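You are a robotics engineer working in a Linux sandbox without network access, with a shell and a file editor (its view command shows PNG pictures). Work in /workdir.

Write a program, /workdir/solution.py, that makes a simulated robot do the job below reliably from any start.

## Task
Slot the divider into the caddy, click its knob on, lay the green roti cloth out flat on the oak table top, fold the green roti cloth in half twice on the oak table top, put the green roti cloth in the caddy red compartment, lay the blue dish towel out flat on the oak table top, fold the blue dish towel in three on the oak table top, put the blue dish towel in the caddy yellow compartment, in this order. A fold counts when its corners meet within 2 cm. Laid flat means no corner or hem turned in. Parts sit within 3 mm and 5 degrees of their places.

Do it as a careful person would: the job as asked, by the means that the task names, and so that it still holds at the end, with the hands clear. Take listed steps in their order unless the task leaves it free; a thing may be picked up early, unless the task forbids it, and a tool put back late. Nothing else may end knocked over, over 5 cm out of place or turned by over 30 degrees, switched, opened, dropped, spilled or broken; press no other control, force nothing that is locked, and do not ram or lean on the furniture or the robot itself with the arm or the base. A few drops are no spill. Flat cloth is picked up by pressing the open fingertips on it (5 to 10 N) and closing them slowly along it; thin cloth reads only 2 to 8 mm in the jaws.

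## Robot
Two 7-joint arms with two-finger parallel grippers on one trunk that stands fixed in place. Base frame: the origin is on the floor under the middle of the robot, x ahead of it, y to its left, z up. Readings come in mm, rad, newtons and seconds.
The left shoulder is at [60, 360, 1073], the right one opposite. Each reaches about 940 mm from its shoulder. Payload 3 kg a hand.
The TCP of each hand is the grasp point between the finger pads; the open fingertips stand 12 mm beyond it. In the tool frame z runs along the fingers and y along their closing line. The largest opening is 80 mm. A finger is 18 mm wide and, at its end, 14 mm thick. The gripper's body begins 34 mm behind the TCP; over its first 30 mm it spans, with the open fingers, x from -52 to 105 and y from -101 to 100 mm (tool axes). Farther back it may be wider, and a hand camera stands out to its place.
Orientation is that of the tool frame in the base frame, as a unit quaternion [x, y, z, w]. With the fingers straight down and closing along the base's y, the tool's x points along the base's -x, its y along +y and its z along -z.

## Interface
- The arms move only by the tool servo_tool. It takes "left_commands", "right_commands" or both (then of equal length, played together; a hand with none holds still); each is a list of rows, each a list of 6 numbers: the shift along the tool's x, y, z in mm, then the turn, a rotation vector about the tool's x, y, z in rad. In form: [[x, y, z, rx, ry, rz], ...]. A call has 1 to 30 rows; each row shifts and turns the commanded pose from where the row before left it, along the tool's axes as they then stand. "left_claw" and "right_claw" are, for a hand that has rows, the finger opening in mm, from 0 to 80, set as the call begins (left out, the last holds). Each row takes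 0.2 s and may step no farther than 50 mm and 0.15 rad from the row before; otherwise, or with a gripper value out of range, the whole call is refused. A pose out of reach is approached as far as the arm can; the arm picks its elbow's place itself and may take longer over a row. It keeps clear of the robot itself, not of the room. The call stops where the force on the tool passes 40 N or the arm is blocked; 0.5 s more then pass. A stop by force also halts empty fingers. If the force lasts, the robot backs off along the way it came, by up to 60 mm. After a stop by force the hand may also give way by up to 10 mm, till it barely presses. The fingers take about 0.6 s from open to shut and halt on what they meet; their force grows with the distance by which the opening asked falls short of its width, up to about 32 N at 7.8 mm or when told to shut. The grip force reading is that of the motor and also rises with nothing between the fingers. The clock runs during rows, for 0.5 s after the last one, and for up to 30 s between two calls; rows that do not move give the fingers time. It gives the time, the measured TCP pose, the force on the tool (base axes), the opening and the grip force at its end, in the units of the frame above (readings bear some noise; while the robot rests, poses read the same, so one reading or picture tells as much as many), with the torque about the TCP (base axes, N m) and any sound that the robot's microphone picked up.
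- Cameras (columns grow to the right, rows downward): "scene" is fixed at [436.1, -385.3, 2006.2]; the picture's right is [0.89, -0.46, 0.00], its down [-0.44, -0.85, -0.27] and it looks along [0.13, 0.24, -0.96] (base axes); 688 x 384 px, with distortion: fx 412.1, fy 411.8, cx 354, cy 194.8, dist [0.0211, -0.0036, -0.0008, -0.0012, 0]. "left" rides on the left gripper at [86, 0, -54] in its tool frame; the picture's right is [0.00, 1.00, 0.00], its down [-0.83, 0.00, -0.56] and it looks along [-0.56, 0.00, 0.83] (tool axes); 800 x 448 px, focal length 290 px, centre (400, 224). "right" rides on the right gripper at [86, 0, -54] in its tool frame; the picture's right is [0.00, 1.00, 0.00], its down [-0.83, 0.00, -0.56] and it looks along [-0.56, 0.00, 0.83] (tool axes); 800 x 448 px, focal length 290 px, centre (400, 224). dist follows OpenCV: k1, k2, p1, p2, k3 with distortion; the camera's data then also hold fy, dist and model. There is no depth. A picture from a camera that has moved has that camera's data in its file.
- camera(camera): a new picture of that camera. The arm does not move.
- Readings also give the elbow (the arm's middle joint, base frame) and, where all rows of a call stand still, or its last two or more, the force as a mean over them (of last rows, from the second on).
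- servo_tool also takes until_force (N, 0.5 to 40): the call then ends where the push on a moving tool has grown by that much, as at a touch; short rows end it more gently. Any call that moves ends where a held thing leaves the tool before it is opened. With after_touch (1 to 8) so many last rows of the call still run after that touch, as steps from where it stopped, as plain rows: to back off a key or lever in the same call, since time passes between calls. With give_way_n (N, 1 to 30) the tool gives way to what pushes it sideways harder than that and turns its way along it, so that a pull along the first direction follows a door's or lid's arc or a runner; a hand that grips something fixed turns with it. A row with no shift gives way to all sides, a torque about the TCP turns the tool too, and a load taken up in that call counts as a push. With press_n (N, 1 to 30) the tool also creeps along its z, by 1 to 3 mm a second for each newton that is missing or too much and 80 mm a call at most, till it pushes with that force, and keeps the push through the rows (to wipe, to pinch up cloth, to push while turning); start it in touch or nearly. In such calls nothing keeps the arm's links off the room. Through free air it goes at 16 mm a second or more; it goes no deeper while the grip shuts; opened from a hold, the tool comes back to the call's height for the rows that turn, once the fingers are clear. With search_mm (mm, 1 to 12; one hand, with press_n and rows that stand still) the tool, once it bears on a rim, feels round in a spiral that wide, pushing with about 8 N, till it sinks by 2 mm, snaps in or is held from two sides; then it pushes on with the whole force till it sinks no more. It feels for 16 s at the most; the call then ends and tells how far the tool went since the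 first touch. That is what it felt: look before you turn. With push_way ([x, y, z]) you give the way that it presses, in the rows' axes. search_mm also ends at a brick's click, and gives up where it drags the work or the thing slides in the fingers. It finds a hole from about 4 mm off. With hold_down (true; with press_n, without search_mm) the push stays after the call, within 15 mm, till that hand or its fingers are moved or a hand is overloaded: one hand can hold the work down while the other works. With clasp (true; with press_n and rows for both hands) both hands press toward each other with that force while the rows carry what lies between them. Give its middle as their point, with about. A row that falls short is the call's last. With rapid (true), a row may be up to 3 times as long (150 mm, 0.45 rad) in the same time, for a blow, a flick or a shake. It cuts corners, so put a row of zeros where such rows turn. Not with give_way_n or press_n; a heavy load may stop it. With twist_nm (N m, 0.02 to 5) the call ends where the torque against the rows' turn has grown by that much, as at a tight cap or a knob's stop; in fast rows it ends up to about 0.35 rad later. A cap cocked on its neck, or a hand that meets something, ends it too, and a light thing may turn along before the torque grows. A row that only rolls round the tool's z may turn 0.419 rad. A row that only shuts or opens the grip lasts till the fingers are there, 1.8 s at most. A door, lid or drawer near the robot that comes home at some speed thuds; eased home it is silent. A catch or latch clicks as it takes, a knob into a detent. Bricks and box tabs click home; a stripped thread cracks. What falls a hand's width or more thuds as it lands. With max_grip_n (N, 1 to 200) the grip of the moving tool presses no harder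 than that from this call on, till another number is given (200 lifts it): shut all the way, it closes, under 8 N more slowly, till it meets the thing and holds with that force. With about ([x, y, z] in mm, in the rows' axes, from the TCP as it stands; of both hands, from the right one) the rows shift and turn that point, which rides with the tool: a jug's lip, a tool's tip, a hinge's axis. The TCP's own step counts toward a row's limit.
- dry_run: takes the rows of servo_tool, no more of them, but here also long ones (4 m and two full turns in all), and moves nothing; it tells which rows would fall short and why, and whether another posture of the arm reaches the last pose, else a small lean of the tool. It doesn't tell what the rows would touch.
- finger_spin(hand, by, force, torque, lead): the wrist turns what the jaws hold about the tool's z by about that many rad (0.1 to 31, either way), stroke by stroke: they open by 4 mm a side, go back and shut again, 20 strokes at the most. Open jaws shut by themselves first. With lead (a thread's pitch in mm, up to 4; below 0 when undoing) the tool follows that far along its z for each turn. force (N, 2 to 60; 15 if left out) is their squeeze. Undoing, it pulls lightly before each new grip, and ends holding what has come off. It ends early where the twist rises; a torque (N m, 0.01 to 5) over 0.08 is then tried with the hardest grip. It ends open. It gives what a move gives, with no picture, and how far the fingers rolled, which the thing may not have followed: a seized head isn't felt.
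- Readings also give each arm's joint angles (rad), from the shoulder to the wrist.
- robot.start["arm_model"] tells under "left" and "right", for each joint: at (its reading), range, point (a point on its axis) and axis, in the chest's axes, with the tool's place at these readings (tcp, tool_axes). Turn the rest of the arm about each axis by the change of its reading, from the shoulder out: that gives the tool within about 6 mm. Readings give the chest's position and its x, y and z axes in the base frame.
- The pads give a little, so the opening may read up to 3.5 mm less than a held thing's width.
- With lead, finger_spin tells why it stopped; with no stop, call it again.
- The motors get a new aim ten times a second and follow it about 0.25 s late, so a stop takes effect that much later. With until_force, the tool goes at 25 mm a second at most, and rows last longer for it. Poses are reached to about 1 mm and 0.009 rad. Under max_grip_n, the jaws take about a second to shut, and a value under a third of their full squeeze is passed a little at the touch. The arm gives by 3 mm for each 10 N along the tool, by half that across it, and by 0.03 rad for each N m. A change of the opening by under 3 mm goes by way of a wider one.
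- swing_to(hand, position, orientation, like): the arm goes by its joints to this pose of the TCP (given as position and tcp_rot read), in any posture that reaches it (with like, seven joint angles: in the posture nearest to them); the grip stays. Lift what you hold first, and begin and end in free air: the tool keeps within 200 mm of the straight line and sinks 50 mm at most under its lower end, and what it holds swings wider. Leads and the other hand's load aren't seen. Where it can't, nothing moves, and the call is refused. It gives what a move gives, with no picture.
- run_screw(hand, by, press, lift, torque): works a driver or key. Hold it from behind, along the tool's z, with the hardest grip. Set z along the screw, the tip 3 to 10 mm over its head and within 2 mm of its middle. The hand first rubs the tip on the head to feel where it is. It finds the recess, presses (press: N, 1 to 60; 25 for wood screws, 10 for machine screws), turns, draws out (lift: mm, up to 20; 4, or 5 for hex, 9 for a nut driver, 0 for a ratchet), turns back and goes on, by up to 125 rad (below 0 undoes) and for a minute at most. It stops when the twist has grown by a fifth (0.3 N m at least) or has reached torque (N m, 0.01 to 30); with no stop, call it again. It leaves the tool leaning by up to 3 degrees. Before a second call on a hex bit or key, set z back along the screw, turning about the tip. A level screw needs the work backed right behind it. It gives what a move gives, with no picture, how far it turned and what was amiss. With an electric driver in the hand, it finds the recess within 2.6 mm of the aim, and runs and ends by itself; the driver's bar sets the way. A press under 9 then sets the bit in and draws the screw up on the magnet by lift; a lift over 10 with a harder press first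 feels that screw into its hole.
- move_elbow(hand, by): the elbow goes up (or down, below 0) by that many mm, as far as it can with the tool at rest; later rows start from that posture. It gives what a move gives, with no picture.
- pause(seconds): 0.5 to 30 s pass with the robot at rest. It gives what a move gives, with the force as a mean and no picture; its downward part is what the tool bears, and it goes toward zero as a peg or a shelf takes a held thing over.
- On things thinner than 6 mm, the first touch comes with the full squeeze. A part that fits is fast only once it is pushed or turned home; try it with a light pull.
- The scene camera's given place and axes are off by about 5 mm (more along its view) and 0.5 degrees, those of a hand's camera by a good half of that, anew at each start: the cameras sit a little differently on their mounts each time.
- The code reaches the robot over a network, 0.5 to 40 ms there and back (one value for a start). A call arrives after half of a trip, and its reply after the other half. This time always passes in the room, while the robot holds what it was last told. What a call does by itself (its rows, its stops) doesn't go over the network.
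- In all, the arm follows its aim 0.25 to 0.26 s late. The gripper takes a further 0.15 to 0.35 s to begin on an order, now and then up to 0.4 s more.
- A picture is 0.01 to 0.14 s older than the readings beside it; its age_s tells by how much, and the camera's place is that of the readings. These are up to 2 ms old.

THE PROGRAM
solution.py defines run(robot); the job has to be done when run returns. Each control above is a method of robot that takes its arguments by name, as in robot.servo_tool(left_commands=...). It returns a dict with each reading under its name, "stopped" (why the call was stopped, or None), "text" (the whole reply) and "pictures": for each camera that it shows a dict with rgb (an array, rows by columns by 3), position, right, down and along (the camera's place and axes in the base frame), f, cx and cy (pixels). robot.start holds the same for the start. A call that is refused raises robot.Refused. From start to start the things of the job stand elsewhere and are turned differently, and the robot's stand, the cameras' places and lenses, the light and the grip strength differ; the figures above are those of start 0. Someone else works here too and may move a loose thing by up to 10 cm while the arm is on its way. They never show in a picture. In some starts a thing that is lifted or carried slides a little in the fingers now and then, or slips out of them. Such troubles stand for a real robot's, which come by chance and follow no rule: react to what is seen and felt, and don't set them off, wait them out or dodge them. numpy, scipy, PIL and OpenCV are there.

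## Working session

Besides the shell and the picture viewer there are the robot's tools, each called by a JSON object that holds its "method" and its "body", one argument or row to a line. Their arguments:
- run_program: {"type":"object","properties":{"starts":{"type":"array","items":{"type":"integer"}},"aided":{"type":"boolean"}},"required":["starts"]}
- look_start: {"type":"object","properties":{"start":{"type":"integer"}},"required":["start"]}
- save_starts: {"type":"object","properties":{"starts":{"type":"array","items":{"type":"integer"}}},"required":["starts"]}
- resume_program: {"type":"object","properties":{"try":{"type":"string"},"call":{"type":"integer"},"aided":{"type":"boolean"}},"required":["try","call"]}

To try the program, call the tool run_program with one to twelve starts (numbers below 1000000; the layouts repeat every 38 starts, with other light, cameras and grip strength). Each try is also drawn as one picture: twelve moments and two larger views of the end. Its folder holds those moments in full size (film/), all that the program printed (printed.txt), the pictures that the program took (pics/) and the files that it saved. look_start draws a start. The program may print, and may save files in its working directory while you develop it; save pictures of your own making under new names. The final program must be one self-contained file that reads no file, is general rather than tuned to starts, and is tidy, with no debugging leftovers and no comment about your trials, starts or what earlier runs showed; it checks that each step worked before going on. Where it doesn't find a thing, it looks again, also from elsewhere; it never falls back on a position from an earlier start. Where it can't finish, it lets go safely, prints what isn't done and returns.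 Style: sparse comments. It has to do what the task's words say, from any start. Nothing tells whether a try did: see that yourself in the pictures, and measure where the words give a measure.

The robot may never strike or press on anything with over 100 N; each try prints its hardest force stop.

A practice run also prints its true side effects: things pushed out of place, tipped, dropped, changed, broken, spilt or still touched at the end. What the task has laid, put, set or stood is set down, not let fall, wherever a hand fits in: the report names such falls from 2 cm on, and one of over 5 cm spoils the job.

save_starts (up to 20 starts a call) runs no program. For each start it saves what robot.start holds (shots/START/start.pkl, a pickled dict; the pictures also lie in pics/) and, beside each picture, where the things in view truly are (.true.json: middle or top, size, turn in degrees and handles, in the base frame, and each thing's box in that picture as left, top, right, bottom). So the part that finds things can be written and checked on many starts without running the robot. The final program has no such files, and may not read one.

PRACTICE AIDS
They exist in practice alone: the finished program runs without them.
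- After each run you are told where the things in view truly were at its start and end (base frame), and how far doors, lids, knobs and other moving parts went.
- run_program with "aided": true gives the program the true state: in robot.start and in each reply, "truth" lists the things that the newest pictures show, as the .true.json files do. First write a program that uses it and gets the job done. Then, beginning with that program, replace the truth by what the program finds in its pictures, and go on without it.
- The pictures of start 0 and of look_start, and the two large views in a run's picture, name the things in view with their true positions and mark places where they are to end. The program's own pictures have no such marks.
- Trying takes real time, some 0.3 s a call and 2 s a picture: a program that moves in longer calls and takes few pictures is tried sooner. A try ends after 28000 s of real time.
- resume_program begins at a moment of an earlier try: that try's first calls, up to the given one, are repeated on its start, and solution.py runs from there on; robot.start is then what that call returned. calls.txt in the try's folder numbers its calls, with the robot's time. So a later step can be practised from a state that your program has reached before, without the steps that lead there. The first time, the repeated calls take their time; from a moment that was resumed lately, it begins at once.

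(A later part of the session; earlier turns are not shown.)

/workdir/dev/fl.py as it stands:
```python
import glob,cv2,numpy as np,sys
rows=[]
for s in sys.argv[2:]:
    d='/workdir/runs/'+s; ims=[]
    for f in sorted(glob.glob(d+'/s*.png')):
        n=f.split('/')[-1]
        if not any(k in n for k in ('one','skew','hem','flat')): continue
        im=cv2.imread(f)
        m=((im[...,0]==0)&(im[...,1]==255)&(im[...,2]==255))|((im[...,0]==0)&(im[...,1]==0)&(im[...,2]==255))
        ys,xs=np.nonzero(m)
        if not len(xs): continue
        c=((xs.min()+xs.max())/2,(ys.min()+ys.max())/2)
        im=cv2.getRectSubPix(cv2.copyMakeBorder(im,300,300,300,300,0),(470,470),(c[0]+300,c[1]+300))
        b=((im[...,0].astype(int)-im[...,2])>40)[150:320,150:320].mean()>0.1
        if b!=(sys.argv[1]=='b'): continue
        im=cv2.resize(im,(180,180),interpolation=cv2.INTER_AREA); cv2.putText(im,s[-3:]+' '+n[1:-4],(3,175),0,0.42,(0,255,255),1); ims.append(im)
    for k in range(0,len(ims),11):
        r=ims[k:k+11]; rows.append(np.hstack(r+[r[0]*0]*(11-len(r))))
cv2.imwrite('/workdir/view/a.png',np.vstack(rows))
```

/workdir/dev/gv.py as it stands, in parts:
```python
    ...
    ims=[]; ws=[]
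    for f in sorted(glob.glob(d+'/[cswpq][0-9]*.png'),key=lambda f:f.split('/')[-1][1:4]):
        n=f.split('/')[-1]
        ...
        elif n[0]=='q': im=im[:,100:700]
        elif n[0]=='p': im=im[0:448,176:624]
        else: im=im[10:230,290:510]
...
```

{"method": "run_program", "body": {
  "starts": [153,156,160,161,170,171,176,177]
}}

```text
start 153: the program ran to its end; ended at 512 s after 261 calls; force stops 0; side effects: none; picture: runs/040_start153/film.png
truly, at the start (base frame, mm): caddy divider middle [833.0, -291.0, 767.0], turned -5.0 degrees; divider knob middle [762.0, 3.0, 742.0], turned 132.0 degrees; green roti cloth middle [528.0, 319.0, 747.0]; oak table top top [680.0, -50.0, 730.0], turned -90.0 degrees; caddy red compartment top [530.0, -467.0, 736.0], turned -90.0 degrees; blue dish towel middle [829.0, 236.0, 747.0]; caddy yellow compartment top [530.0, -280.0, 736.0], turned -90.0 degrees; linen caddy middle [530.0, -378.0, 755.0], turned -90.0 degrees; divider holder middle [833.0, -291.0, 741.0], turned -95.0 degrees
truly, at the end (base frame, mm): caddy divider middle [530.0, -370.0, 767.0], turned -90.0 degrees; divider knob middle [530.0, -370.0, 799.0], turned 104.0 degrees; green roti cloth middle [472.0, 88.0, 736.0]; oak table top top [680.0, -50.0, 730.0], turned -90.0 degrees; caddy red compartment top [529.0, -467.0, 736.0], turned -90.0 degrees; blue dish towel middle [688.0, 419.0, 742.0]; caddy yellow compartment top [529.0, -280.0, 736.0], turned -90.0 degrees; linen caddy middle [529.0, -378.0, 755.0], turned -90.0 degrees; divider holder middle [834.0, -291.0, 741.0], turned -94.0 degrees
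rigid t72 onel onel | 30 next | 62 hem | 82 d21 g30 s8 hem | 83 d16 g22 s6 hem | 84 d19 g25 s5 hem | 82 d17 g24 s4 hem | 81 d16 g21 s9 hem | 83 d18 g24 s9 hem | 82 d16 g22 s5 hem | 81 d15 g21 s10 onel | 37 Not done (it would not lie flat): lay the roti cloth flat; fold the roti cloth; put the roti cloth into the red compartment; lay the towel flat; fold the towel; put the towel into the yellow compartment

start 156: the program ran to its end; ended at 734 s after 390 calls; force stops 0; side effects: none; picture: runs/040_start156/film.png
truly, at the start (base frame, mm): caddy divider middle [688.0, -251.0, 767.0], turned 4.0 degrees; divider knob middle [891.0, -215.0, 742.0], turned 141.0 degrees; green roti cloth middle [405.0, 387.0, 747.0]; oak table top top [630.0, 0.0, 730.0], turned -90.0 degrees; caddy red compartment top [480.0, -417.0, 736.0], turned -90.0 degrees; blue dish towel middle [793.0, 269.0, 747.0]; caddy yellow compartment top [480.0, -230.0, 736.0], turned -90.0 degrees; divider holder middle [688.0, -251.0, 741.0], turned -86.0 degrees; linen caddy middle [480.0, -328.0, 755.0], turned -90.0 degrees
truly, at the end (base frame, mm): caddy divider middle [480.0, -320.0, 767.0], turned -90.0 degrees; divider knob middle [480.0, -320.0, 799.0], turned 131.0 degrees; green roti cloth middle [424.0, -413.0, 743.0]; oak table top top [630.0, 0.0, 730.0], turned -90.0 degrees; caddy red compartment top [480.0, -417.0, 736.0], turned -90.0 degrees; blue dish towel middle [686.0, 150.0, 733.0]; caddy yellow compartment top [480.0, -230.0, 736.0], turned -90.0 degrees; linen caddy middle [480.0, -328.0, 755.0], turned -90.0 degrees; turmeric cup middle [575.0, 675.0, 753.0], turned -90.0 degrees; divider holder middle [688.0, -251.0, 741.0],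 turned -86.0 degrees; saffron cup middle [660.0, 675.0, 753.0], turned -90.0 degrees; sumac cup middle [575.0, 755.0, 753.0], turned -90.0 degrees; cumin cup middle [660.0, 755.0, 753.0], turned -90.0 degrees
rigid t68 onel onel | 37 next | 61 hem | 81 d7 g6 s15 hem | 83 d7 g8 s6 w 9.3 2.1 (8 8 L287 o-16,-16 s-3) [ 288 146 296 144 d4 ] w 3.3 10.2 MISS [ 293 145 289 147 ] w 3.9 3.0 [ 159 177 151 157 d31 ] BAD w 2.9 relax [ 150 173 156 149 d23 ] BAD t414
| 43 onel relax | 47 hem | 53 next | 50 next | 67 hem | 66 hem relax | 92 d12 g15 s31 hem | 98 d5 g5 s7 w 2.7 2.4 [ 130 261 132 261 d3 ] REDO it is out of reach t725

start 160: the program ran to its end; ended at 934 s after 484 calls; force stops 0; side effects: none; picture: runs/040_start160/film.png
truly, at the start (base frame, mm): caddy divider middle [769.0, -219.0, 767.0], turned 3.0 degrees; divider knob middle [871.0, -135.0, 742.0], turned -139.0 degrees; green roti cloth middle [511.0, 290.0, 747.0]; oak table top top [680.0, -50.0, 730.0], turned -90.0 degrees; caddy red compartment top [530.0, -467.0, 736.0], turned -90.0 degrees; blue dish towel middle [784.0, 245.0, 745.0]; caddy yellow compartment top [530.0, -280.0, 736.0], turned -90.0 degrees; linen caddy middle [530.0, -378.0, 755.0], turned -90.0 degrees
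truly, at the end (base frame, mm): caddy divider middle [530.0, -370.0, 767.0], turned -90.0 degrees; divider knob middle [530.0, -370.0, 799.0], turned -147.0 degrees; green roti cloth middle [469.0, -467.0, 741.0]; oak table top top [680.0, -50.0, 730.0], turned -90.0 degrees; caddy red compartment top [530.0, -468.0, 736.0], turned -90.0 degrees; blue dish towel middle [529.0, -294.0, 740.0]; caddy yellow compartment top [530.0, -281.0, 736.0], turned -90.0 degrees; linen caddy middle [530.0, -379.0, 755.0], turned -90.0 degrees; turmeric cup middle [625.0, 625.0, 753.0], turned -90.0 degrees; divider holder middle [768.0, -219.0, 741.0], turned -88.0 degrees; saffron cup middle [710.0, 625.0, 753.0], turned -90.0 degrees; cumin cup middle [710.0, 705.0, 753.0], turned -90.0 degrees; cardamom cup middle [540.0, 785.0, 753.0], turned -90.0 degrees; salt cup middle [625.0, 785.0, 753.0], turned -90.0 degrees
AGAIN rigid t84 onel onel | 40 next | 60 hem | 84 d19 g20 s5 hem | 84 d15 g17 s0 hem | 83 d13 g15 s8 hem relax | 82 d11 g10 s8 hem | 81 d12 g14 s10 hem | 83 d9 g10 s7 w 4.2 1.8 (3 3 L285 o-32,-13 s-23) [ 302 153 293 143 d8 ] w 2.9 2.9 [ 149 152 145 151 d2 ] relax w 6.4 [ 139 149 143 148 d4 ] t554
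| 41 onel | 39 next | 36 next | 37 onel | 37 next | 50 hem | 81 hem | 98 d6 g7 s1 hem | 98 d6 g6 s-1 w 3.6 3.6 [ 131 263 133 259 d4 ] w 6.8 5.0 [ 255 130 259 141 d7 ] t932

start 161: the program ran to its end; ended at 831 s after 434 calls; force stops 3, the hardest at 40 N; side effects: none; picture: runs/040_start161/film.png
truly, at the start (base frame, mm): caddy divider middle [839.0, -167.0, 767.0], turned -11.0 degrees; divider knob middle [749.0, -45.0, 742.0], turned -82.0 degrees; green roti cloth middle [525.0, 403.0, 749.0]; oak table top top [730.0, 50.0, 730.0], turned -90.0 degrees; caddy red compartment top [580.0, -367.0, 736.0], turned -90.0 degrees; blue dish towel middle [785.0, 248.0, 749.0]; caddy yellow compartment top [580.0, -180.0, 736.0], turned -90.0 degrees; linen caddy middle [580.0, -278.0, 755.0], turned -90.0 degrees; divider holder middle [839.0, -167.0, 741.0], turned -101.0 degrees; chilli cup middle [590.0, 725.0, 753.0], turned -90.0 degrees; turmeric cup middle [675.0, 725.0, 753.0], turned -90.0 degrees
truly, at the end (base frame, mm): caddy divider middle [581.0, -270.0, 767.0], turned -90.0 degrees; divider knob middle [581.0, -270.0, 799.0], turned -107.0 degrees; green roti cloth middle [528.0, -361.0, 741.0]; oak table top top [730.0, 50.0, 730.0], turned -90.0 degrees; caddy red compartment top [580.0, -367.0, 736.0], turned -90.0 degrees; blue dish towel middle [733.0, 208.0, 734.0]; caddy yellow compartment top [580.0, -180.0, 736.0], turned -90.0 degrees; linen caddy middle [580.0, -278.0, 755.0], turned -90.0 degrees; chilli cup middle [590.0, 725.0, 753.0], turned -90.0 degrees; turmeric cup middle [675.0, 725.0, 753.0], turned -90.0 degrees; nigella cup middle [590.0, 805.0, 753.0], turned -90.0 degrees; saffron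 cup middle [760.0, 725.0, 753.0], turned -90.0 degrees
rigid t68 onel relax onel | 28 skew | 52 hem | 81 d12 g10 s9 hem | 83 d8 g8 s7 w 2.1 2.0 (4 3 L287 o5,-9 s0) [ 296 141 293 146 d10 ] w 3.1 2.9 [ 158 159 141 143 d13 ] BAD relax w 3.5 [ 152 162 138 143 d17 ] BAD t402
| 45 onel | 50 hem | 74 hem | 90 d18 g20 s44 hem | 74 hem | 99 d10 g14 s-3 hem | 98 d4 g5 s-1 hem | 95 d7 g9 s14 hem | 95 d5 g4 s17 next | 84 d14 g11 s51 hem | 96 d5 g5 s24 w 2.6 2.9 [ 131 261 126 261 d6 ] REDO it is out of reach t820

start 170: the program ran to its end; ended at 859 s after 448 calls; force stops 2, the hardest at 40 N; side effects: none; picture: runs/040_start170/film.png
truly, at the start (base frame, mm): caddy divider middle [768.0, -89.0, 767.0], turned 10.0 degrees; divider knob middle [765.0, 128.0, 742.0], turned -86.0 degrees; green roti cloth middle [493.0, 384.0, 748.0]; oak table top top [680.0, 50.0, 730.0], turned -90.0 degrees; caddy red compartment top [530.0, -367.0, 736.0], turned -90.0 degrees; blue dish towel middle [803.0, 318.0, 748.0]; caddy yellow compartment top [530.0, -180.0, 736.0], turned -90.0 degrees; divider holder middle [768.0, -89.0, 741.0], turned -80.0 degrees; linen caddy middle [530.0, -278.0, 755.0], turned -90.0 degrees
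truly, at the end (base frame, mm): caddy divider middle [530.0, -270.0, 767.0], turned -90.0 degrees; divider knob middle [530.0, -270.0, 799.0], turned -121.0 degrees; green roti cloth middle [478.0, -371.0, 740.0]; oak table top top [680.0, 50.0, 730.0], turned -90.0 degrees; caddy red compartment top [530.0, -367.0, 736.0], turned -90.0 degrees; blue dish towel middle [633.0, 259.0, 734.0]; caddy yellow compartment top [530.0, -180.0, 736.0], turned -90.0 degrees; linen caddy middle [530.0, -277.0, 755.0], turned -90.0 degrees; turmeric cup middle [625.0, 725.0, 753.0], turned -90.0 degrees; saffron cup middle [710.0, 725.0, 753.0], turned -90.0 degrees; nigella cup middle [540.0, 805.0, 753.0], turned -90.0 degrees; sumac cup middle [625.0, 805.0, 753.0], turned -90.0 degrees
rigid t73 relax onel onel | 27 next | 61 hem | 83 d9 g5 s9 hem | 84 d3 g3 s5 w 4.2 2.9 (10 8 L291 o-14,-20 s3) [ 294 142 297 144 d5 ] w 8.2 3.3 MISS [ 288 144 294 144 ] w 3.3 10.3 MISS [ 293 142 296 146 ] w 3.9 3.4 [ 159 157 146 146 d15 ] BAD relax w 4.3 [ 158 162 141 144 d13 ] BAD t457
| 35 onel | 54 next | 64 MISS hem | 61 hem | 57 hem | 66 onel | 35 skew | 62 hem | 99 d11 g11 s-1 hem | 99 d12 g14 s0 hem | 97 d12 g16 s3 w 3.2 3.1 [ 99 395 102 383 d9 ] BAD REDO it is out of reach t850

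start 171: the program ran to its end; ended at 699 s after 374 calls; force stops 1, the hardest at 46 N; side effects: none; picture: runs/040_start171/film.png
truly, at the start (base frame, mm): caddy divider middle [882.0, -231.0, 767.0], turned 27.0 degrees; divider knob middle [671.0, -124.0, 742.0], turned 180.0 degrees; green roti cloth middle [496.0, 269.0, 746.0]; oak table top top [680.0, -50.0, 730.0], turned -90.0 degrees; caddy red compartment top [530.0, -467.0, 736.0], turned -90.0 degrees; blue dish towel middle [740.0, 157.0, 748.0]; caddy yellow compartment top [530.0, -280.0, 736.0], turned -90.0 degrees; linen caddy middle [530.0, -378.0, 755.0], turned -90.0 degrees
truly, at the end (base frame, mm): caddy divider middle [529.0, -371.0, 767.0], turned -90.0 degrees; divider knob middle [529.0, -371.0, 799.0], turned 158.0 degrees; green roti cloth middle [480.0, -466.0, 740.0]; oak table top top [680.0, -50.0, 730.0], turned -90.0 degrees; caddy red compartment top [530.0, -468.0, 736.0], turned -90.0 degrees; blue dish towel middle [528.0, -298.0, 741.0]; caddy yellow compartment top [530.0, -281.0, 736.0], turned -90.0 degrees; linen caddy middle [530.0, -378.0, 755.0], turned -90.0 degrees; chilli cup middle [540.0, 625.0, 753.0], turned -90.0 degrees; turmeric cup middle [625.0, 625.0, 753.0], turned -90.0 degrees; nigella cup middle [540.0, 705.0, 753.0], turned -90.0 degrees; saffron cup middle [710.0, 625.0, 753.0], turned -90.0 degrees; sumac cup middle [625.0, 705.0, 753.0], turned -90.0 degrees; cumin cup middle [710.0, 705.0, 753.0], turned -90.0 degrees; divider holder middle [887.0, -227.0, 741.0], turned -63.0 degrees; cardamom cup middle [540.0, 785.0, 753.0], turned -90.0 degrees
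rigid t71 onel onel | 36 skew | 58 hem | 82 d6 g1 s7 w 10.1 2.0 (4 15 L296 o-18,-23 s-2) [ 294 146 290 144 d5 ] w 2.8 3.0 [ 157 151 146 145 d7 ] relax w 2.7 [ 152 164 150 143 d15 ] BAD t337
| 44 onel | 52 hem | 48 next | 71 hem | 98 d7 g7 s0 hem | 96 d7 g10 s16 hem relax | 97 d7 g8 s2 hem | 99 d6 g7 s0 w 3.1 2.7 [ 132 263 131 256 d3 ] w 4.8 3.9 [ 256 145 261 135 d13 ] BAD t697

start 176: the program ran to its end; ended at 509 s after 264 calls; force stops 0; side effects: none; picture: runs/040_start176/film.png
truly, at the start (base frame, mm): caddy divider middle [840.0, -175.0, 767.0], turned -7.0 degrees; divider knob middle [590.0, -85.0, 742.0], turned 174.0 degrees; green roti cloth middle [465.0, 404.0, 747.0]; oak table top top [630.0, 0.0, 730.0], turned -90.0 degrees; blue dish towel middle [712.0, 326.0, 751.0]; caddy yellow compartment top [480.0, -230.0, 736.0], turned -90.0 degrees; linen caddy middle [480.0, -328.0, 755.0], turned -90.0 degrees; divider holder middle [840.0, -175.0, 741.0], turned -97.0 degrees
truly, at the end (base frame, mm): caddy divider middle [481.0, -319.0, 767.0], turned -90.0 degrees; divider knob middle [481.0, -319.0, 799.0], turned 99.0 degrees; green roti cloth middle [478.0, 138.0, 738.0]; oak table top top [630.0, 0.0, 730.0], turned -90.0 degrees; caddy red compartment top [481.0, -417.0, 736.0], turned -90.0 degrees; blue dish towel middle [622.0, 487.0, 738.0]; caddy yellow compartment top [481.0, -230.0, 736.0], turned -90.0 degrees; linen caddy middle [481.0, -327.0, 755.0], turned -90.0 degrees
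rigid t70 onel onel | 34 skew | 51 hem | 81 d18 g19 s10 hem | 82 d9 g9 s7 hem | 82 d20 g21 s5 hem | 82 d17 g18 s12 hem | 82 d16 g16 s9 hem | 82 d17 g18 s8 hem | 82 d15 g16 s11 hem | 81 d18 g19 s7 onel relax | 34 Not done (it would not lie flat): lay the roti cloth flat; fold the roti cloth; put the roti cloth into the red compartment; lay the towel flat; fold the towel; put the towel into the yellow compartment

start 177: the program ran to its end; ended at 49 s after 38 calls; force stops 0; side effects: none; picture: runs/040_start177/film.png
truly, at the start (base frame, mm): caddy divider middle [853.0, -192.0, 767.0], turned -21.0 degrees; divider knob middle [770.0, -19.0, 742.0], turned 90.0 degrees; green roti cloth middle [565.0, 362.0, 749.0]; oak table top top [730.0, 50.0, 730.0], turned -90.0 degrees; caddy red compartment top [580.0, -367.0, 736.0], turned -90.0 degrees; blue dish towel middle [844.0, 285.0, 748.0]; caddy yellow compartment top [580.0, -180.0, 736.0], turned -90.0 degrees; linen caddy middle [580.0, -278.0, 755.0], turned -90.0 degrees; divider holder middle [853.0, -192.0, 741.0], turned -111.0 degrees
truly, at the end (base frame, mm): caddy divider middle [599.0, -264.0, 790.0], turned -82.0 degrees; divider knob middle [770.0, -19.0, 742.0], turned 90.0 degrees; green roti cloth middle [565.0, 362.0, 749.0]; oak table top top [730.0, 50.0, 730.0], turned -90.0 degrees; caddy red compartment top [580.0, -368.0, 736.0], turned -90.0 degrees; blue dish towel middle [844.0, 285.0, 748.0]; caddy yellow compartment top [580.0, -181.0, 736.0], turned -90.0 degrees; linen caddy middle [580.0, -278.0, 755.0], turned -90.0 degrees; chilli cup middle [590.0, 725.0, 753.0], turned -90.0 degrees; turmeric cup middle [675.0, 725.0, 753.0], turned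 -90.0 degrees; divider holder middle [853.0, -192.0, 741.0], turned -111.0 degrees; nigella cup middle [590.0, 805.0, 753.0], turned -90.0 degrees; saffron cup middle [760.0, 725.0, 753.0], turned -90.0 degrees
AGAIN Not done (it is not standing anywhere in sight): slot the divider; click the knob on; lay the roti cloth flat; fold the roti cloth; put the roti cloth into the red compartment; lay the towel flat; fold the towel; put the towel into the yellow compartment
```

```bash
cd /workdir && python dev/fl.py g 040_start153 040_start176 040_start160 040_start156 040_start161 040_start170 040_start171; grep -h "^rock" runs/040_start1{53,60}/log.txt | head -30 | tr '\n' ';'
```

```text
rock [4.8, -0.3];rock [7.7, -1.7];rock [6.6, 3.0];rock [4.6, -26.1] [7.1, -13.3];rock [7.6, -19.4] [7.9, -13.8];rock [8.2, -22.4] [7.9, -15.7];rock [7.8, -21.2] [7.6, -11.6];rock [7.1, -14.7] [9.0, -10.6];rock [6.4, -16.9] [5.3, 17.1];rock [7.7, -16.0] [7.7, 14.0];rock [7.3, -14.2] [7.9, 15.9];rock [8.0, 4.9] [8.6, -4.9];rock [5.4, -22.5] [5.5, 20.6];rock [8.2, -26.5] [7.9, 18.3];rock [8.1, -15.2] [7.8, 13.2];rock [8.0, -18.1] [8.0, 24.2];rock [8.2, -1.2] [8.0, 7.4];rock [5.4, -16.8] [5.9, 19.2];rock [7.1, -13.9] [8.1, 19.0];rock [7.4, -16.0] [8.1, 16.6];rock [7.8, -6.3] [8.2, 4.1];rock [6.1, -15.0] [5.5, 21.3];rock [8.7, -25.9] [7.9, 12.9];rock [8.3, -19.8] [7.7, 21.3];rock [7.6, -9.2] [8.0, 14.7];rock [7.9, -11.6] [8.0, 7.7];rock [5.9, -21.7] [6.0, 19.4];rock [7.5, -13.8] [8.3, 21.6];rock [7.7, -12.0] [8.3, 21.9];rock [8.9, -11.4] [7.5, 1.6];
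```

View /workdir/view/a.png

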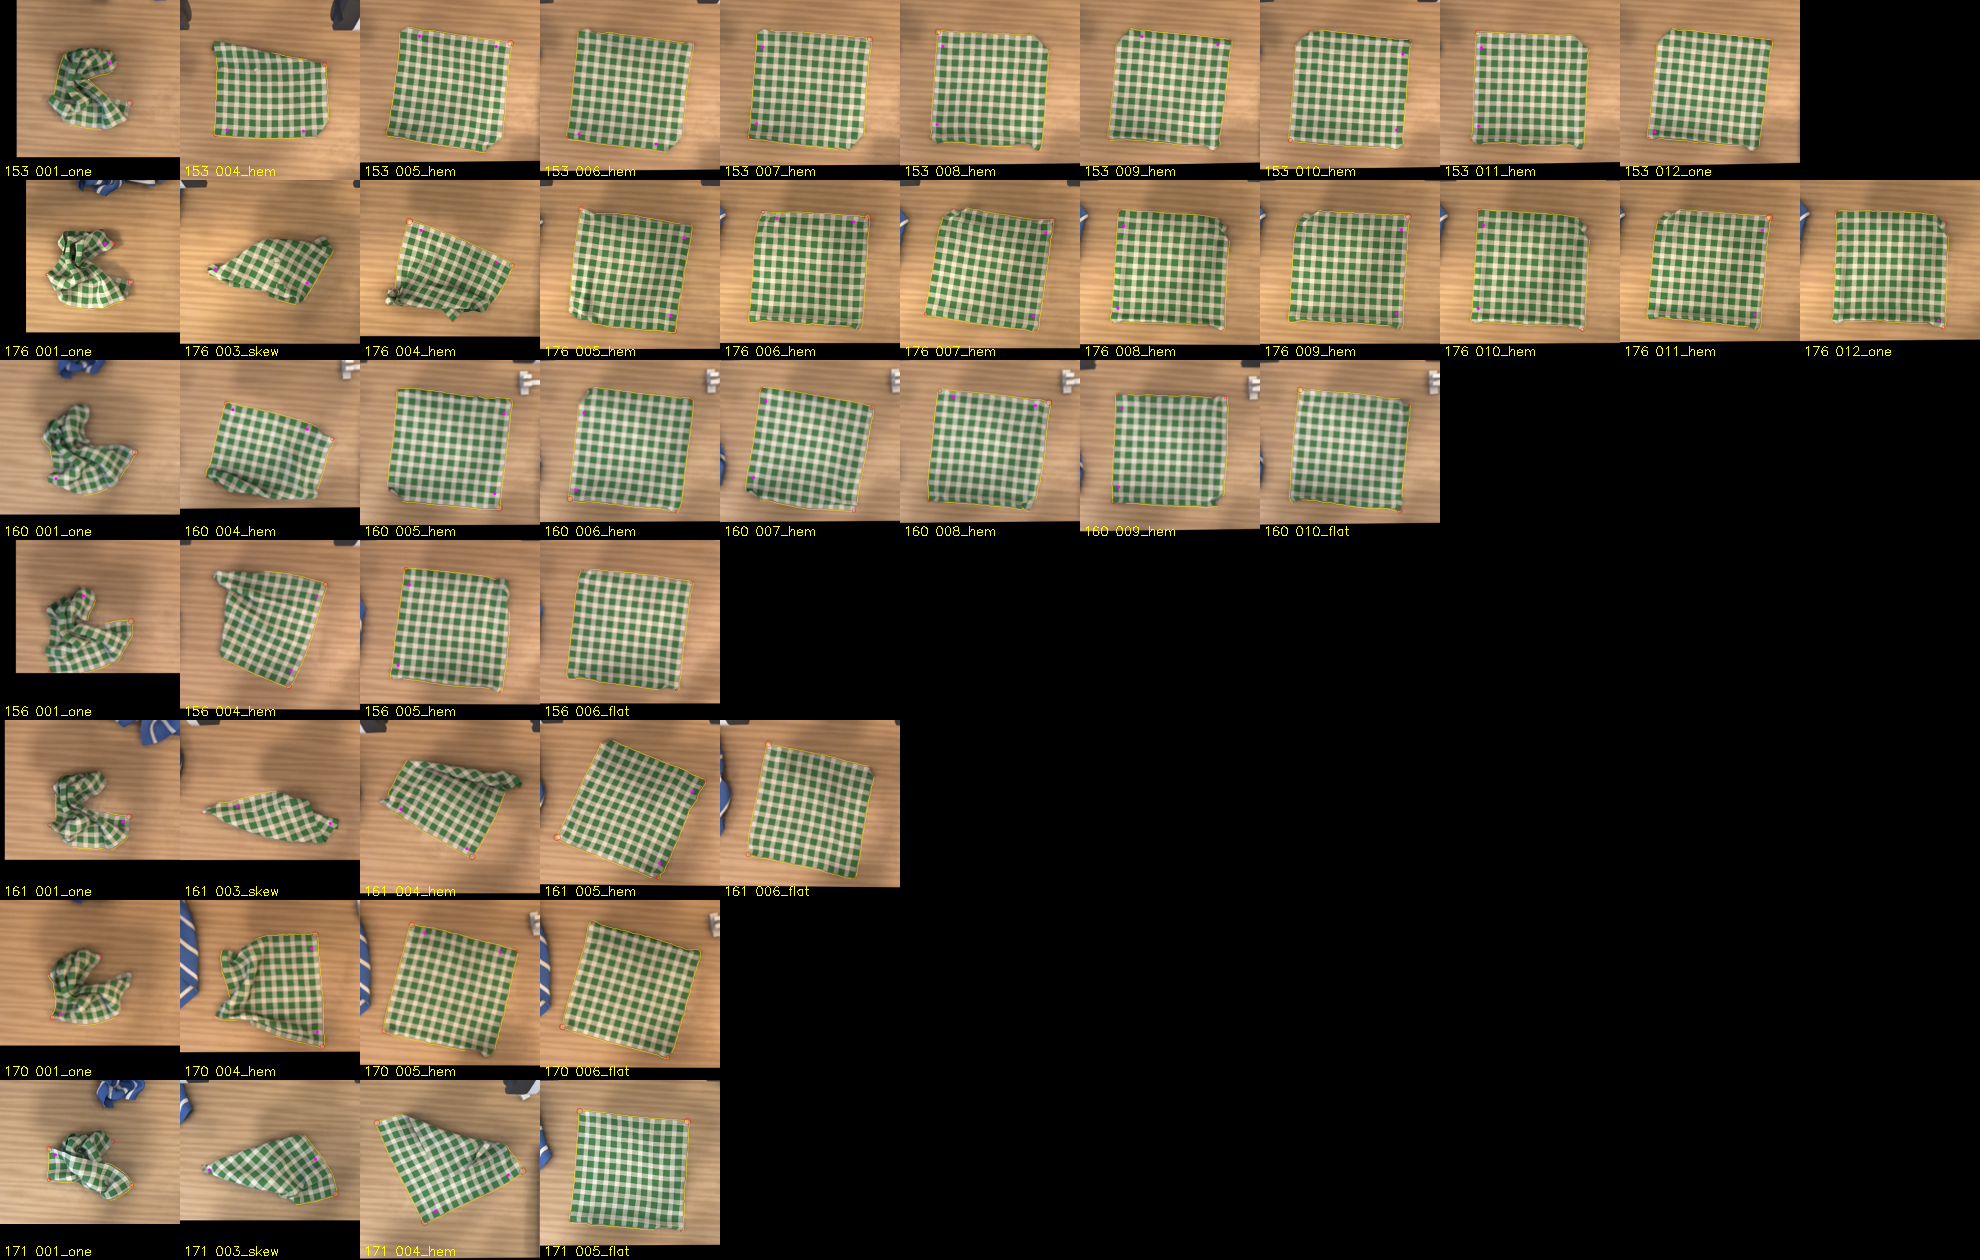

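```bash
cd /workdir && sed -i "s/\[cswpq\]\[0-9\]/[cswpqj][0-9]/; s/        elif n\[0\]=='p'/        elif n[0]=='j': pass\n        elif n[0]=='p'/" dev/gv.py && python dev/gv.py a 215 'fold|quarter|again|jaws' 040_start156 040_start160 040_start161 040_start170 040_start171
```

```text
(no output)
```

View /workdir/view/a.png

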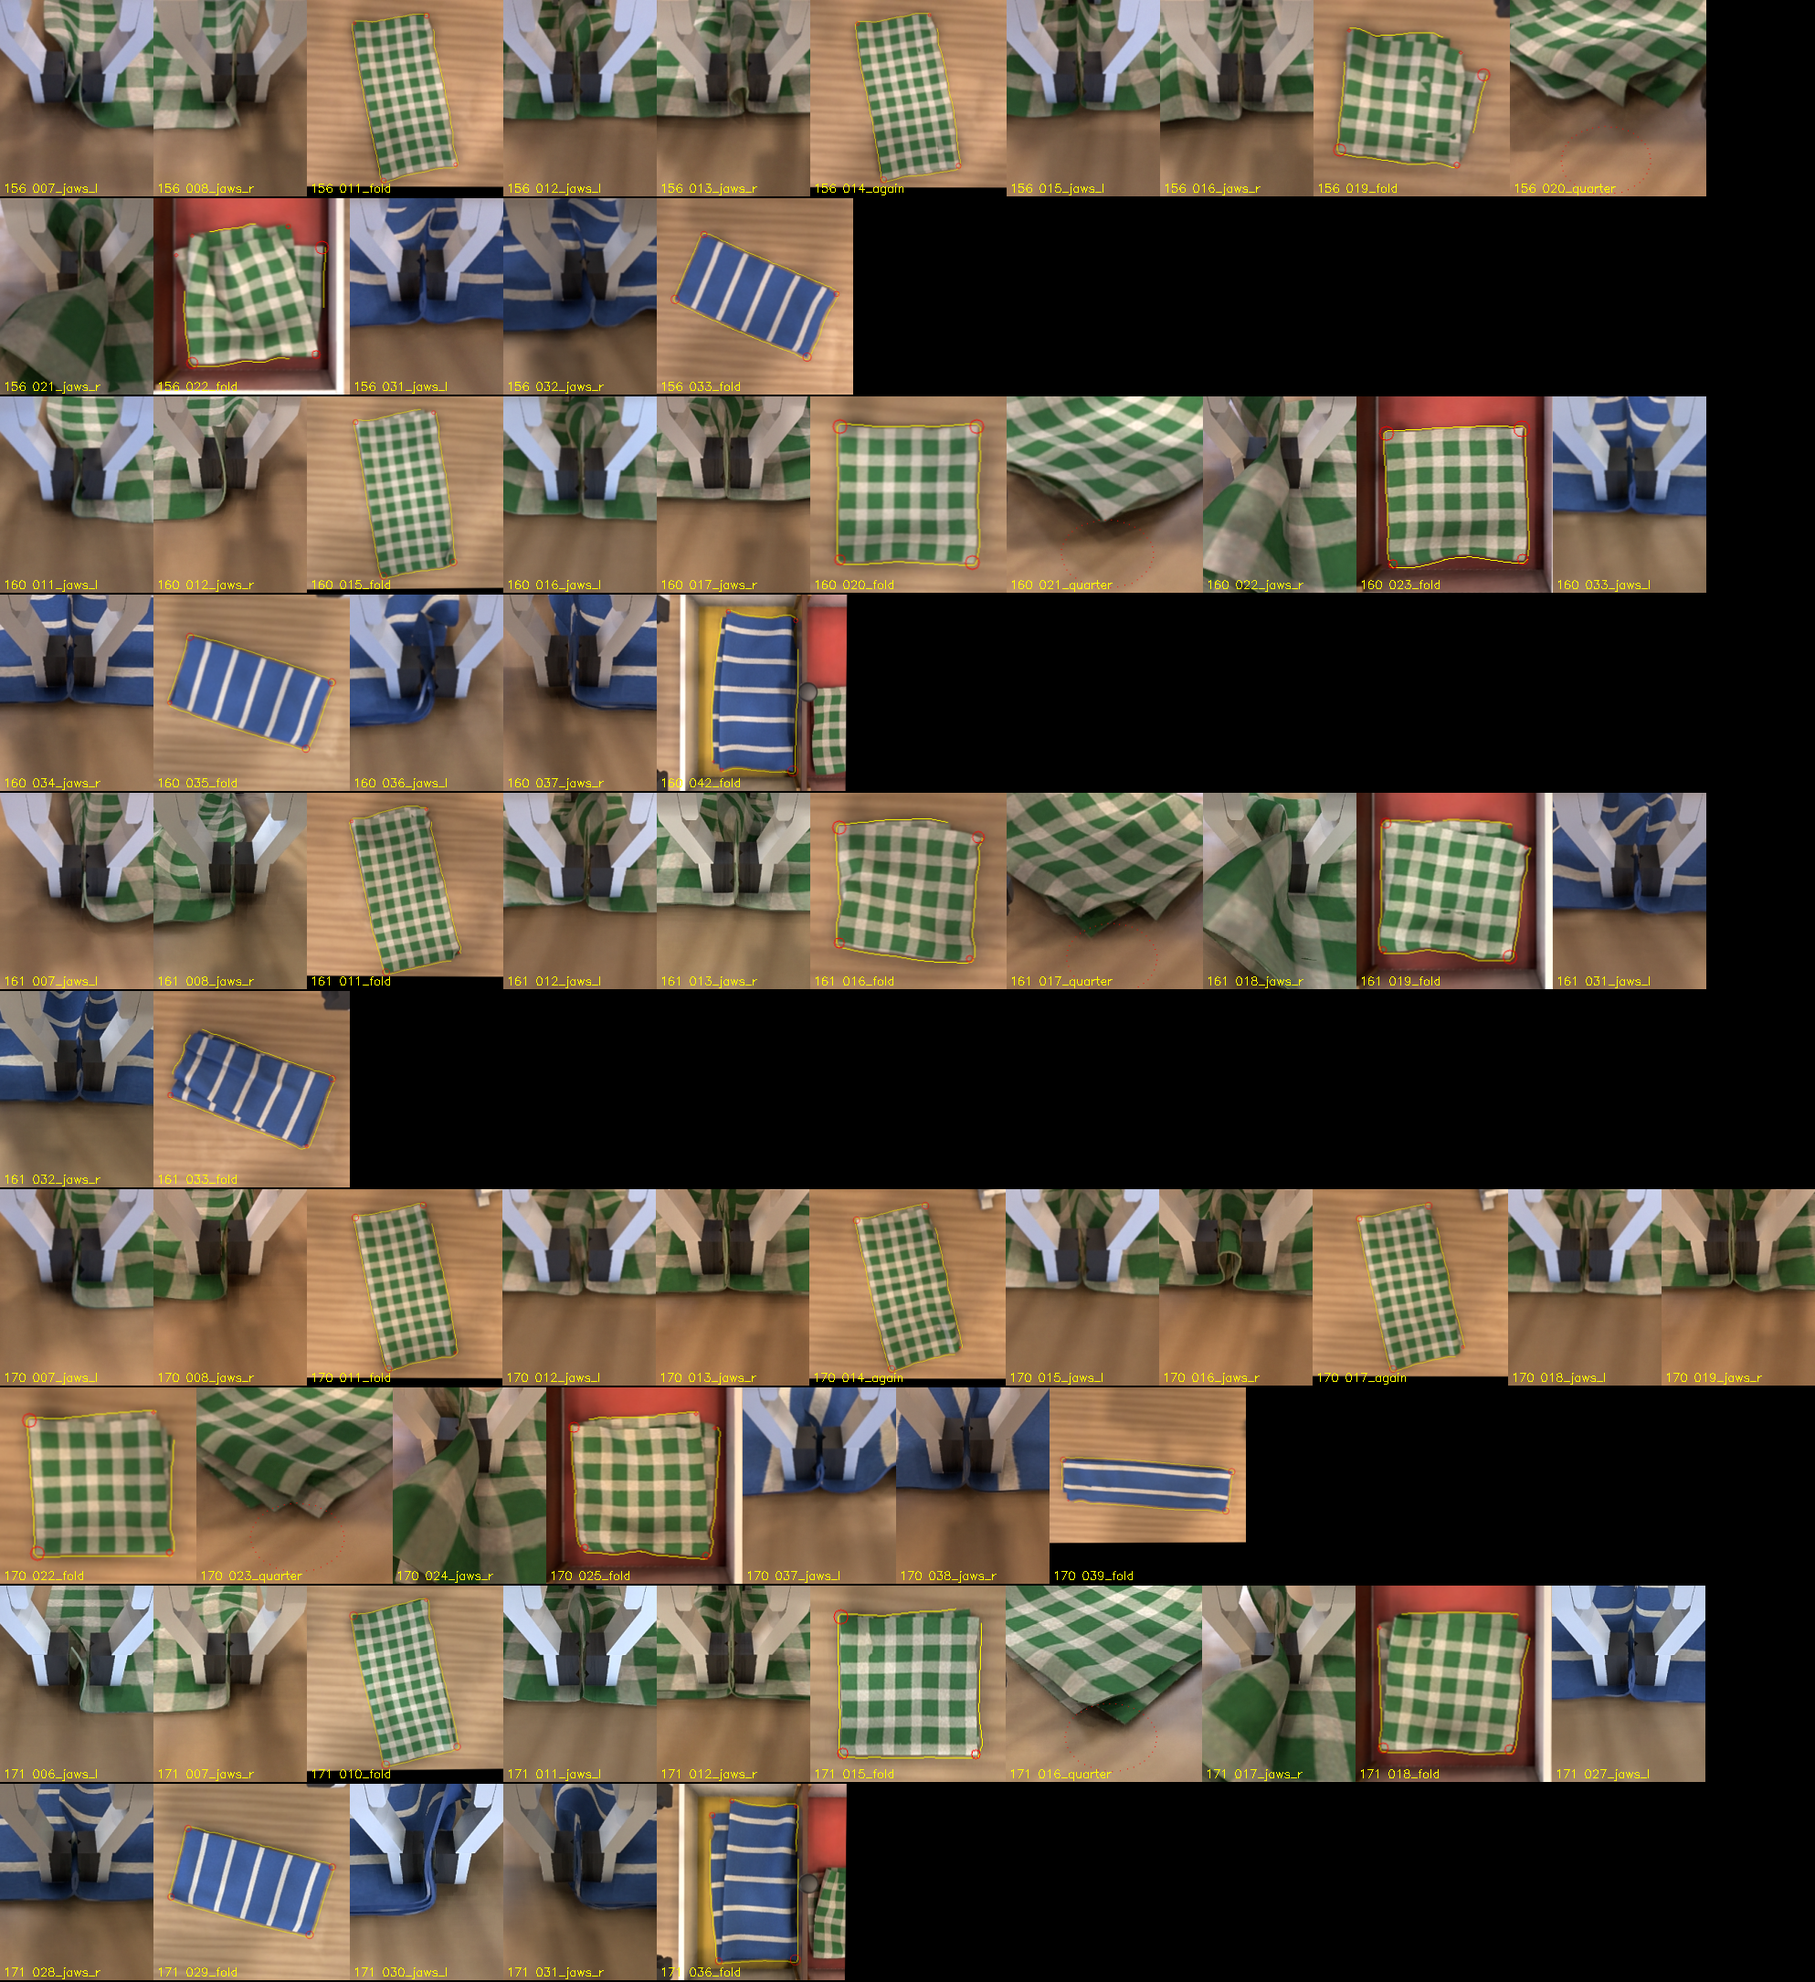

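```bash
cd /workdir && python - <<'E'
import glob,cv2,numpy as np
rows=[]
def crop(f,k=230):
    im=cv2.imread(f); m=((im[...,0]==0)&(im[...,1]==255)&(im[...,2]==255))|((im[...,0]==0)&(im[...,1]==0)&(im[...,2]==255))
    ys,xs=np.nonzero(m); c=((xs.min()+xs.max())/2,(ys.min()+ys.max())/2); return cv2.getRectSubPix(cv2.copyMakeBorder(im,200,200,200,200,0),(k,k),(c[0]+200,c[1]+200))
for s in (156,161,170,171,160):
    d='runs/040_start%d'%s
    fs=sorted(glob.glob(d+'/p[0-9]*_hang_*.png'))[:2]; fo=sorted(glob.glob(d+'/s*_fold.png'))
    S=380
    ims=[cv2.resize(crop(fo[0],340),(S,S),interpolation=cv2.INTER_CUBIC)]+[cv2.resize(cv2.imread(f)[40:340,280:520],(304,S),interpolation=cv2.INTER_CUBIC) for f in fs]+[cv2.resize(crop(fo[1],210),(S,S),interpolation=cv2.INTER_CUBIC)]
    ims.append(cv2.resize(cv2.imread(glob.glob(d+'/c*_quarter.png')[0])[0:220,260:540],(484,S),interpolation=cv2.INTER_CUBIC))
    cv2.putText(ims[0],str(s),(3,20),0,0.7,(0,255,255),2); rows.append(np.hstack(ims))
cv2.imwrite('view/a.png',np.vstack(rows))
E
```

```text
(no output)
```

View /workdir/view/a.png

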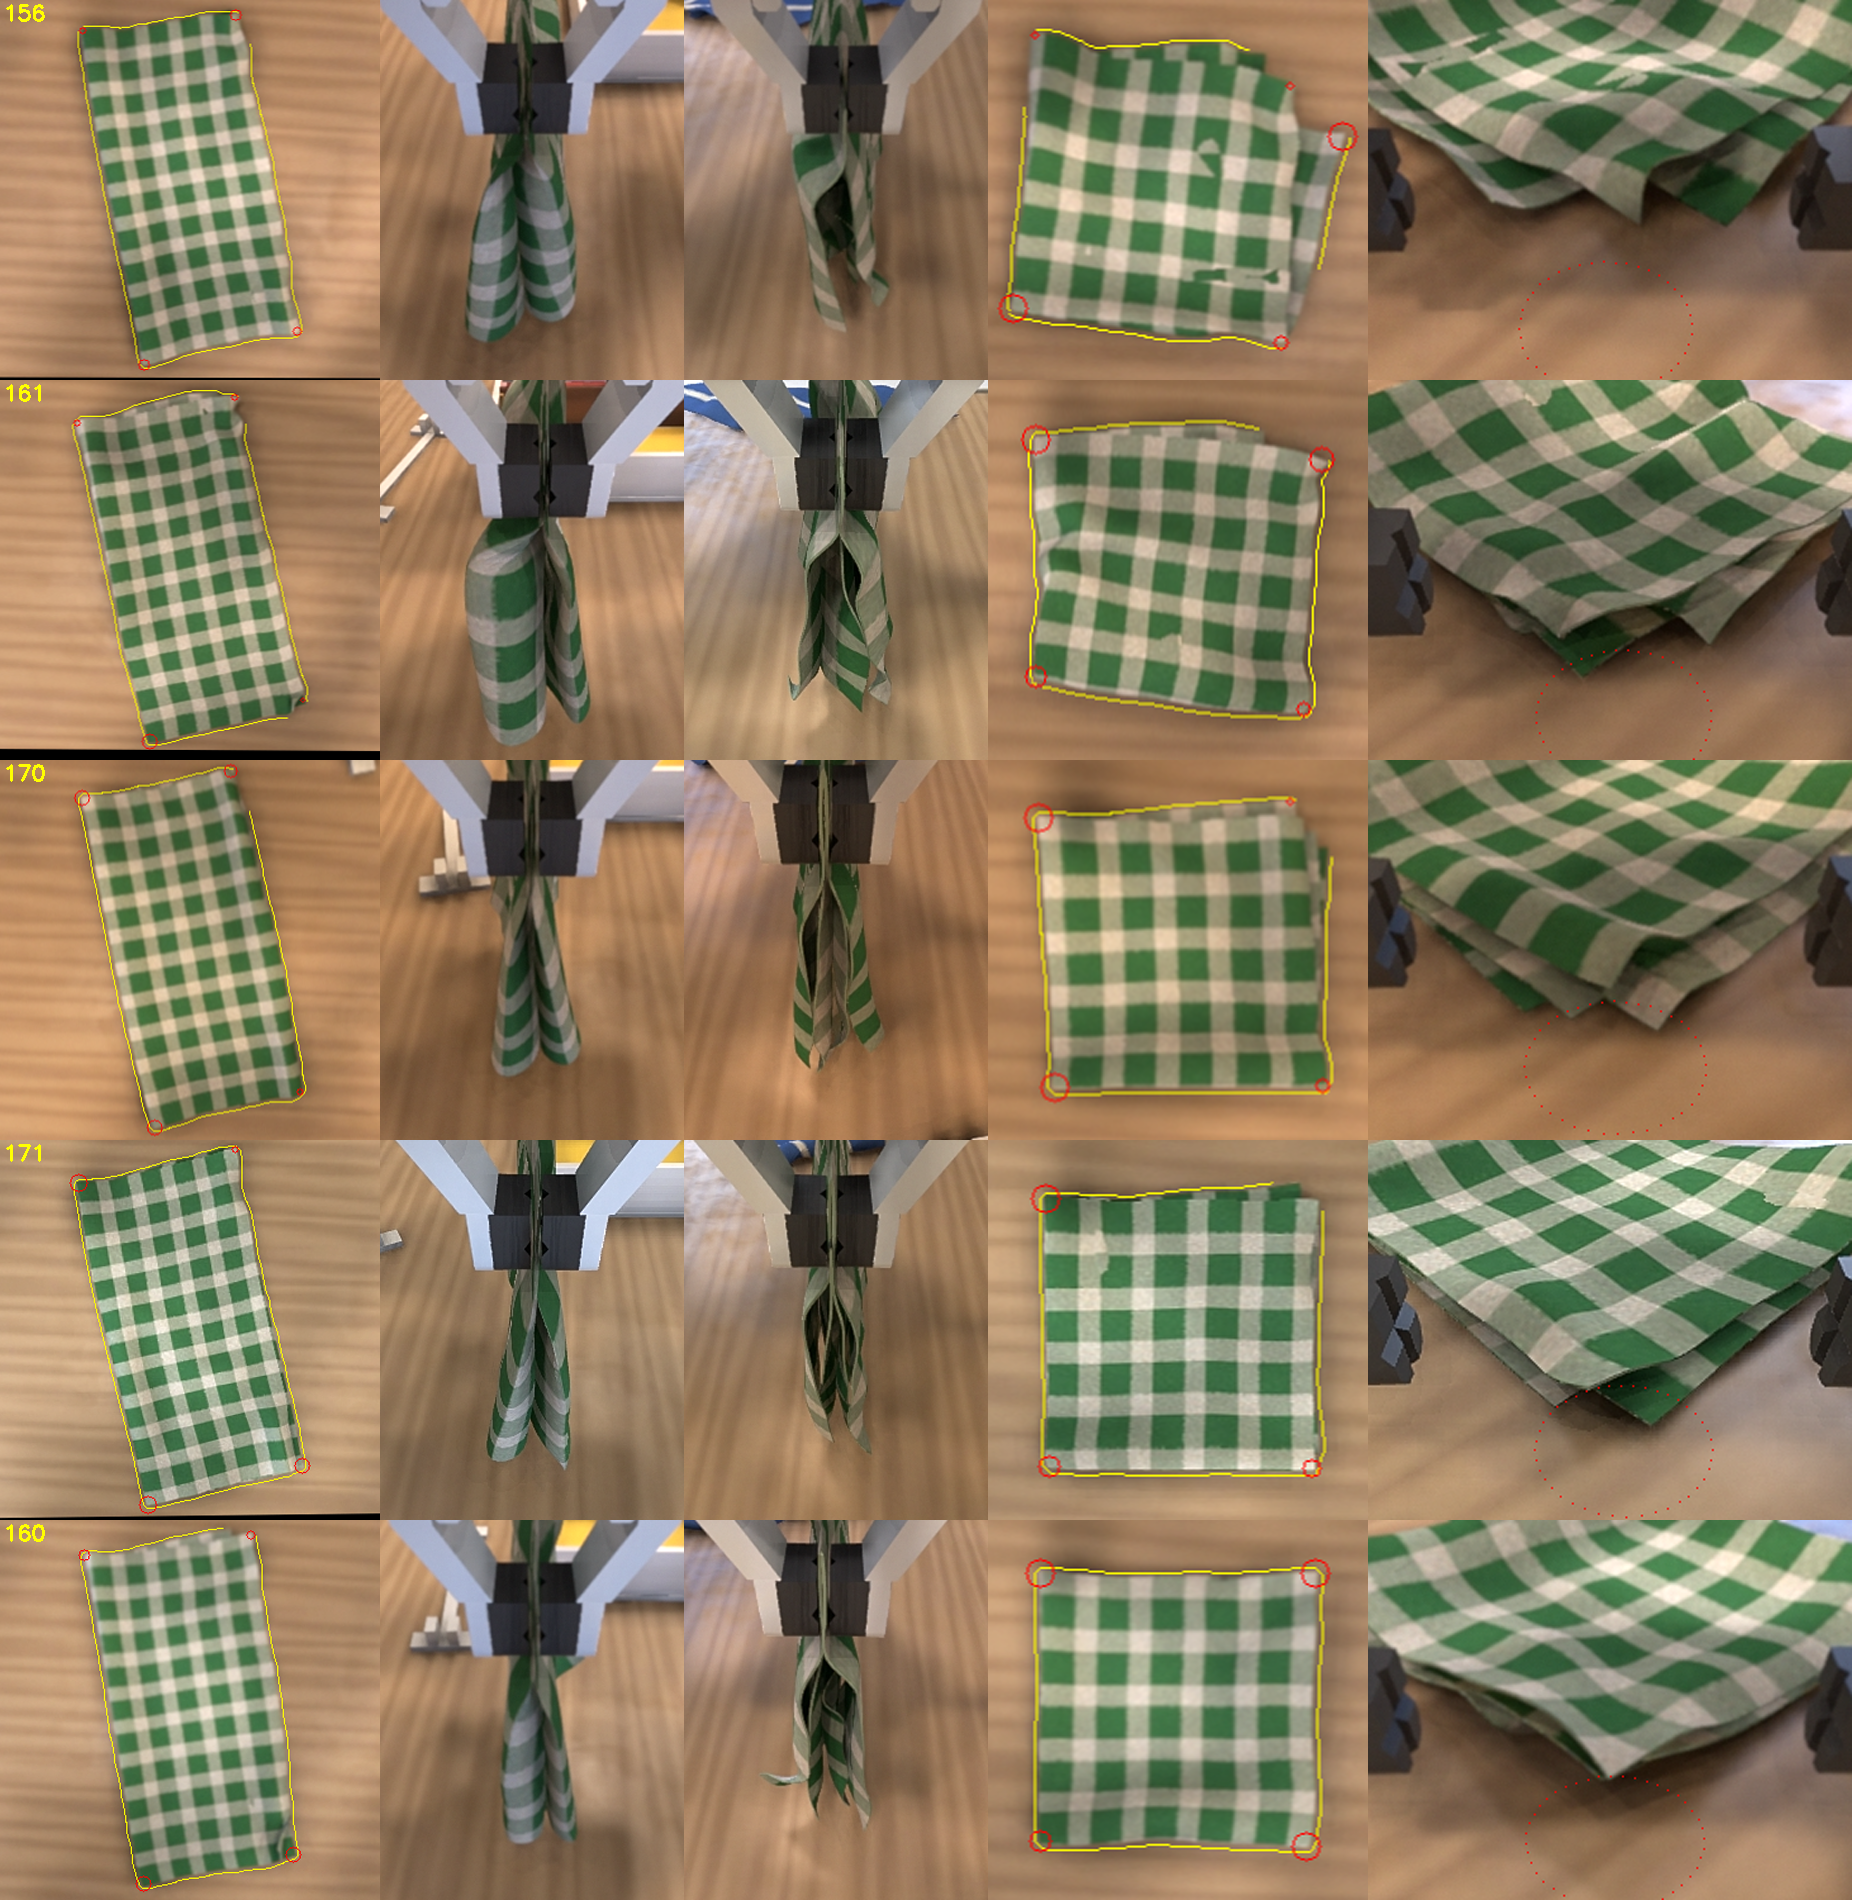

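```bash
cd /workdir && for s in runs/038*; do echo $s $(head -1 $s/printed.txt | sed 's/.*| 8[0-9] //' | cut -c1-220); done; ls runs/038_start88 | tr '\n' ' ' | sed 's/k0[0-9]*_[a-z]*.pkl//g' | tr -s ' '; grep -n "def halve" -A32 dev/old_p4_v*.py | grep -v "#dbg" | head -0; ls dev/old*
```

```text
runs/038_start103 d4 s7 w 2.0 2.1 16,-11 20,10 [ 297 151 254 136 d17 ] BAD MISS REDO the pinch missed t269
runs/038_start109 d3 s4 w 2.1 2.1 13,-1 -9,2 [ 285 142 295 147 d8 ] w 2.7 2.7 6,8 1,-20 [ 150 156 137 160 d19 ] stow 120 0.4 r 1 1 1 [4.4] [ 144 148 132 161 d6 ] t306
runs/038_start111 d3 s4 w 2.2 1.9 -7,3 -7,-1 [ 293 142 294 145 d3 ] w 2.7 1.7 -26,-31 -4,5 [ 140 164 156 178 d26 ] BAD stow 120 0.4 r 1 1 1 [2.8] [ 125 146 149 152 d16 ] stow 120 0.4 r 1 1 1 [3.4] [ 128 148 147 140 d8 ] t416
runs/038_start88 d4 s6 w 1.9 2.4 7,32 49,-39 [ 289 147 301 139 d11 ] w 8.9 1.7 -28,-36 -9,22 relax [ 140 155 160 190 d17 ] BAD stow 120 0.4 r 1 1 1 [6.6] [ 111 169 173 118 d17 ] REDO it came unfolded t333
runs/038_start90 AGAIN Not done (it is not standing anywhere in sight): slot the divider; click the knob on; lay the roti cloth flat; fold the roti cloth; put the roti cloth into the red compartment; lay the towel flat; fold the towel; p
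runs/038_start92 AGAIN Not done (stopped in row 1 (right hand): the force on the tool passed its limit at 40 N (the readings are from after the stop); the commanded pose is now the measured one): click the knob on; lay the roti cloth fla
runs/038_start93 d7 s8 w 2.4 1.9 9,6 41,24 [ 303 158 239 132 d15 ] BAD w 2.5 1.4 -26,-40 20,19 [ 97 221 186 181 d22 ] BAD stow 120 0.4 r 1 1 1 [4.4] [ 138 170 172 153 d24 ] REDO its compartment is out of reach t315
runs/038_start99 d6 s2 w 1.9 2.1 -14,21 -8,-8 [ 296 141 275 148 d7 ] MISS REDO the pinch missed t454
c016_half.png c026_quarter.png calls.txt film film.png log.txt p009_hang_l.png p010_hang_r.png p013_laid_l.png p014_laid_r.png p019_hang_l.png p020_hang_r.png p023_laid_l.png p024_laid_r.png pics printed.txt q042_stow.png q043_stow.png q044_stow.png q046_stow.png q047_stow.png q048_stow.png s001_one.png s002_one.png s003_skew.png s004_skew.png s005_hem.png s006_flat.png s011_freel.png s012_freer.png s015_fold.png s021_freel.png s022_freer.png s025_fold.png s027_stowed.png s028_one.png s029_skew.png s030_skew.png s031_skew.png s032_skew.png s033_one.png s034_skew.png s035_hem.png s036_hem.png s037_hem.png s038_flat.png s041_fold.png s045_stowed.png s049_stowed.png solution.py w007_pinch_l.png w008_pinch_r.png w017_pinch_l.png w018_pinch_r.png w039_pinch_l.png w040_pinch_r.png dev/old_p2_v039.py
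dev/old_p3_v039.py
dev/old_p3_v1.py
dev/old_p3_v2.py
dev/old_p3_v3.py
dev/old_p4_v039.py
dev/old_p4_v1.py
dev/old_p4_v2.py
```

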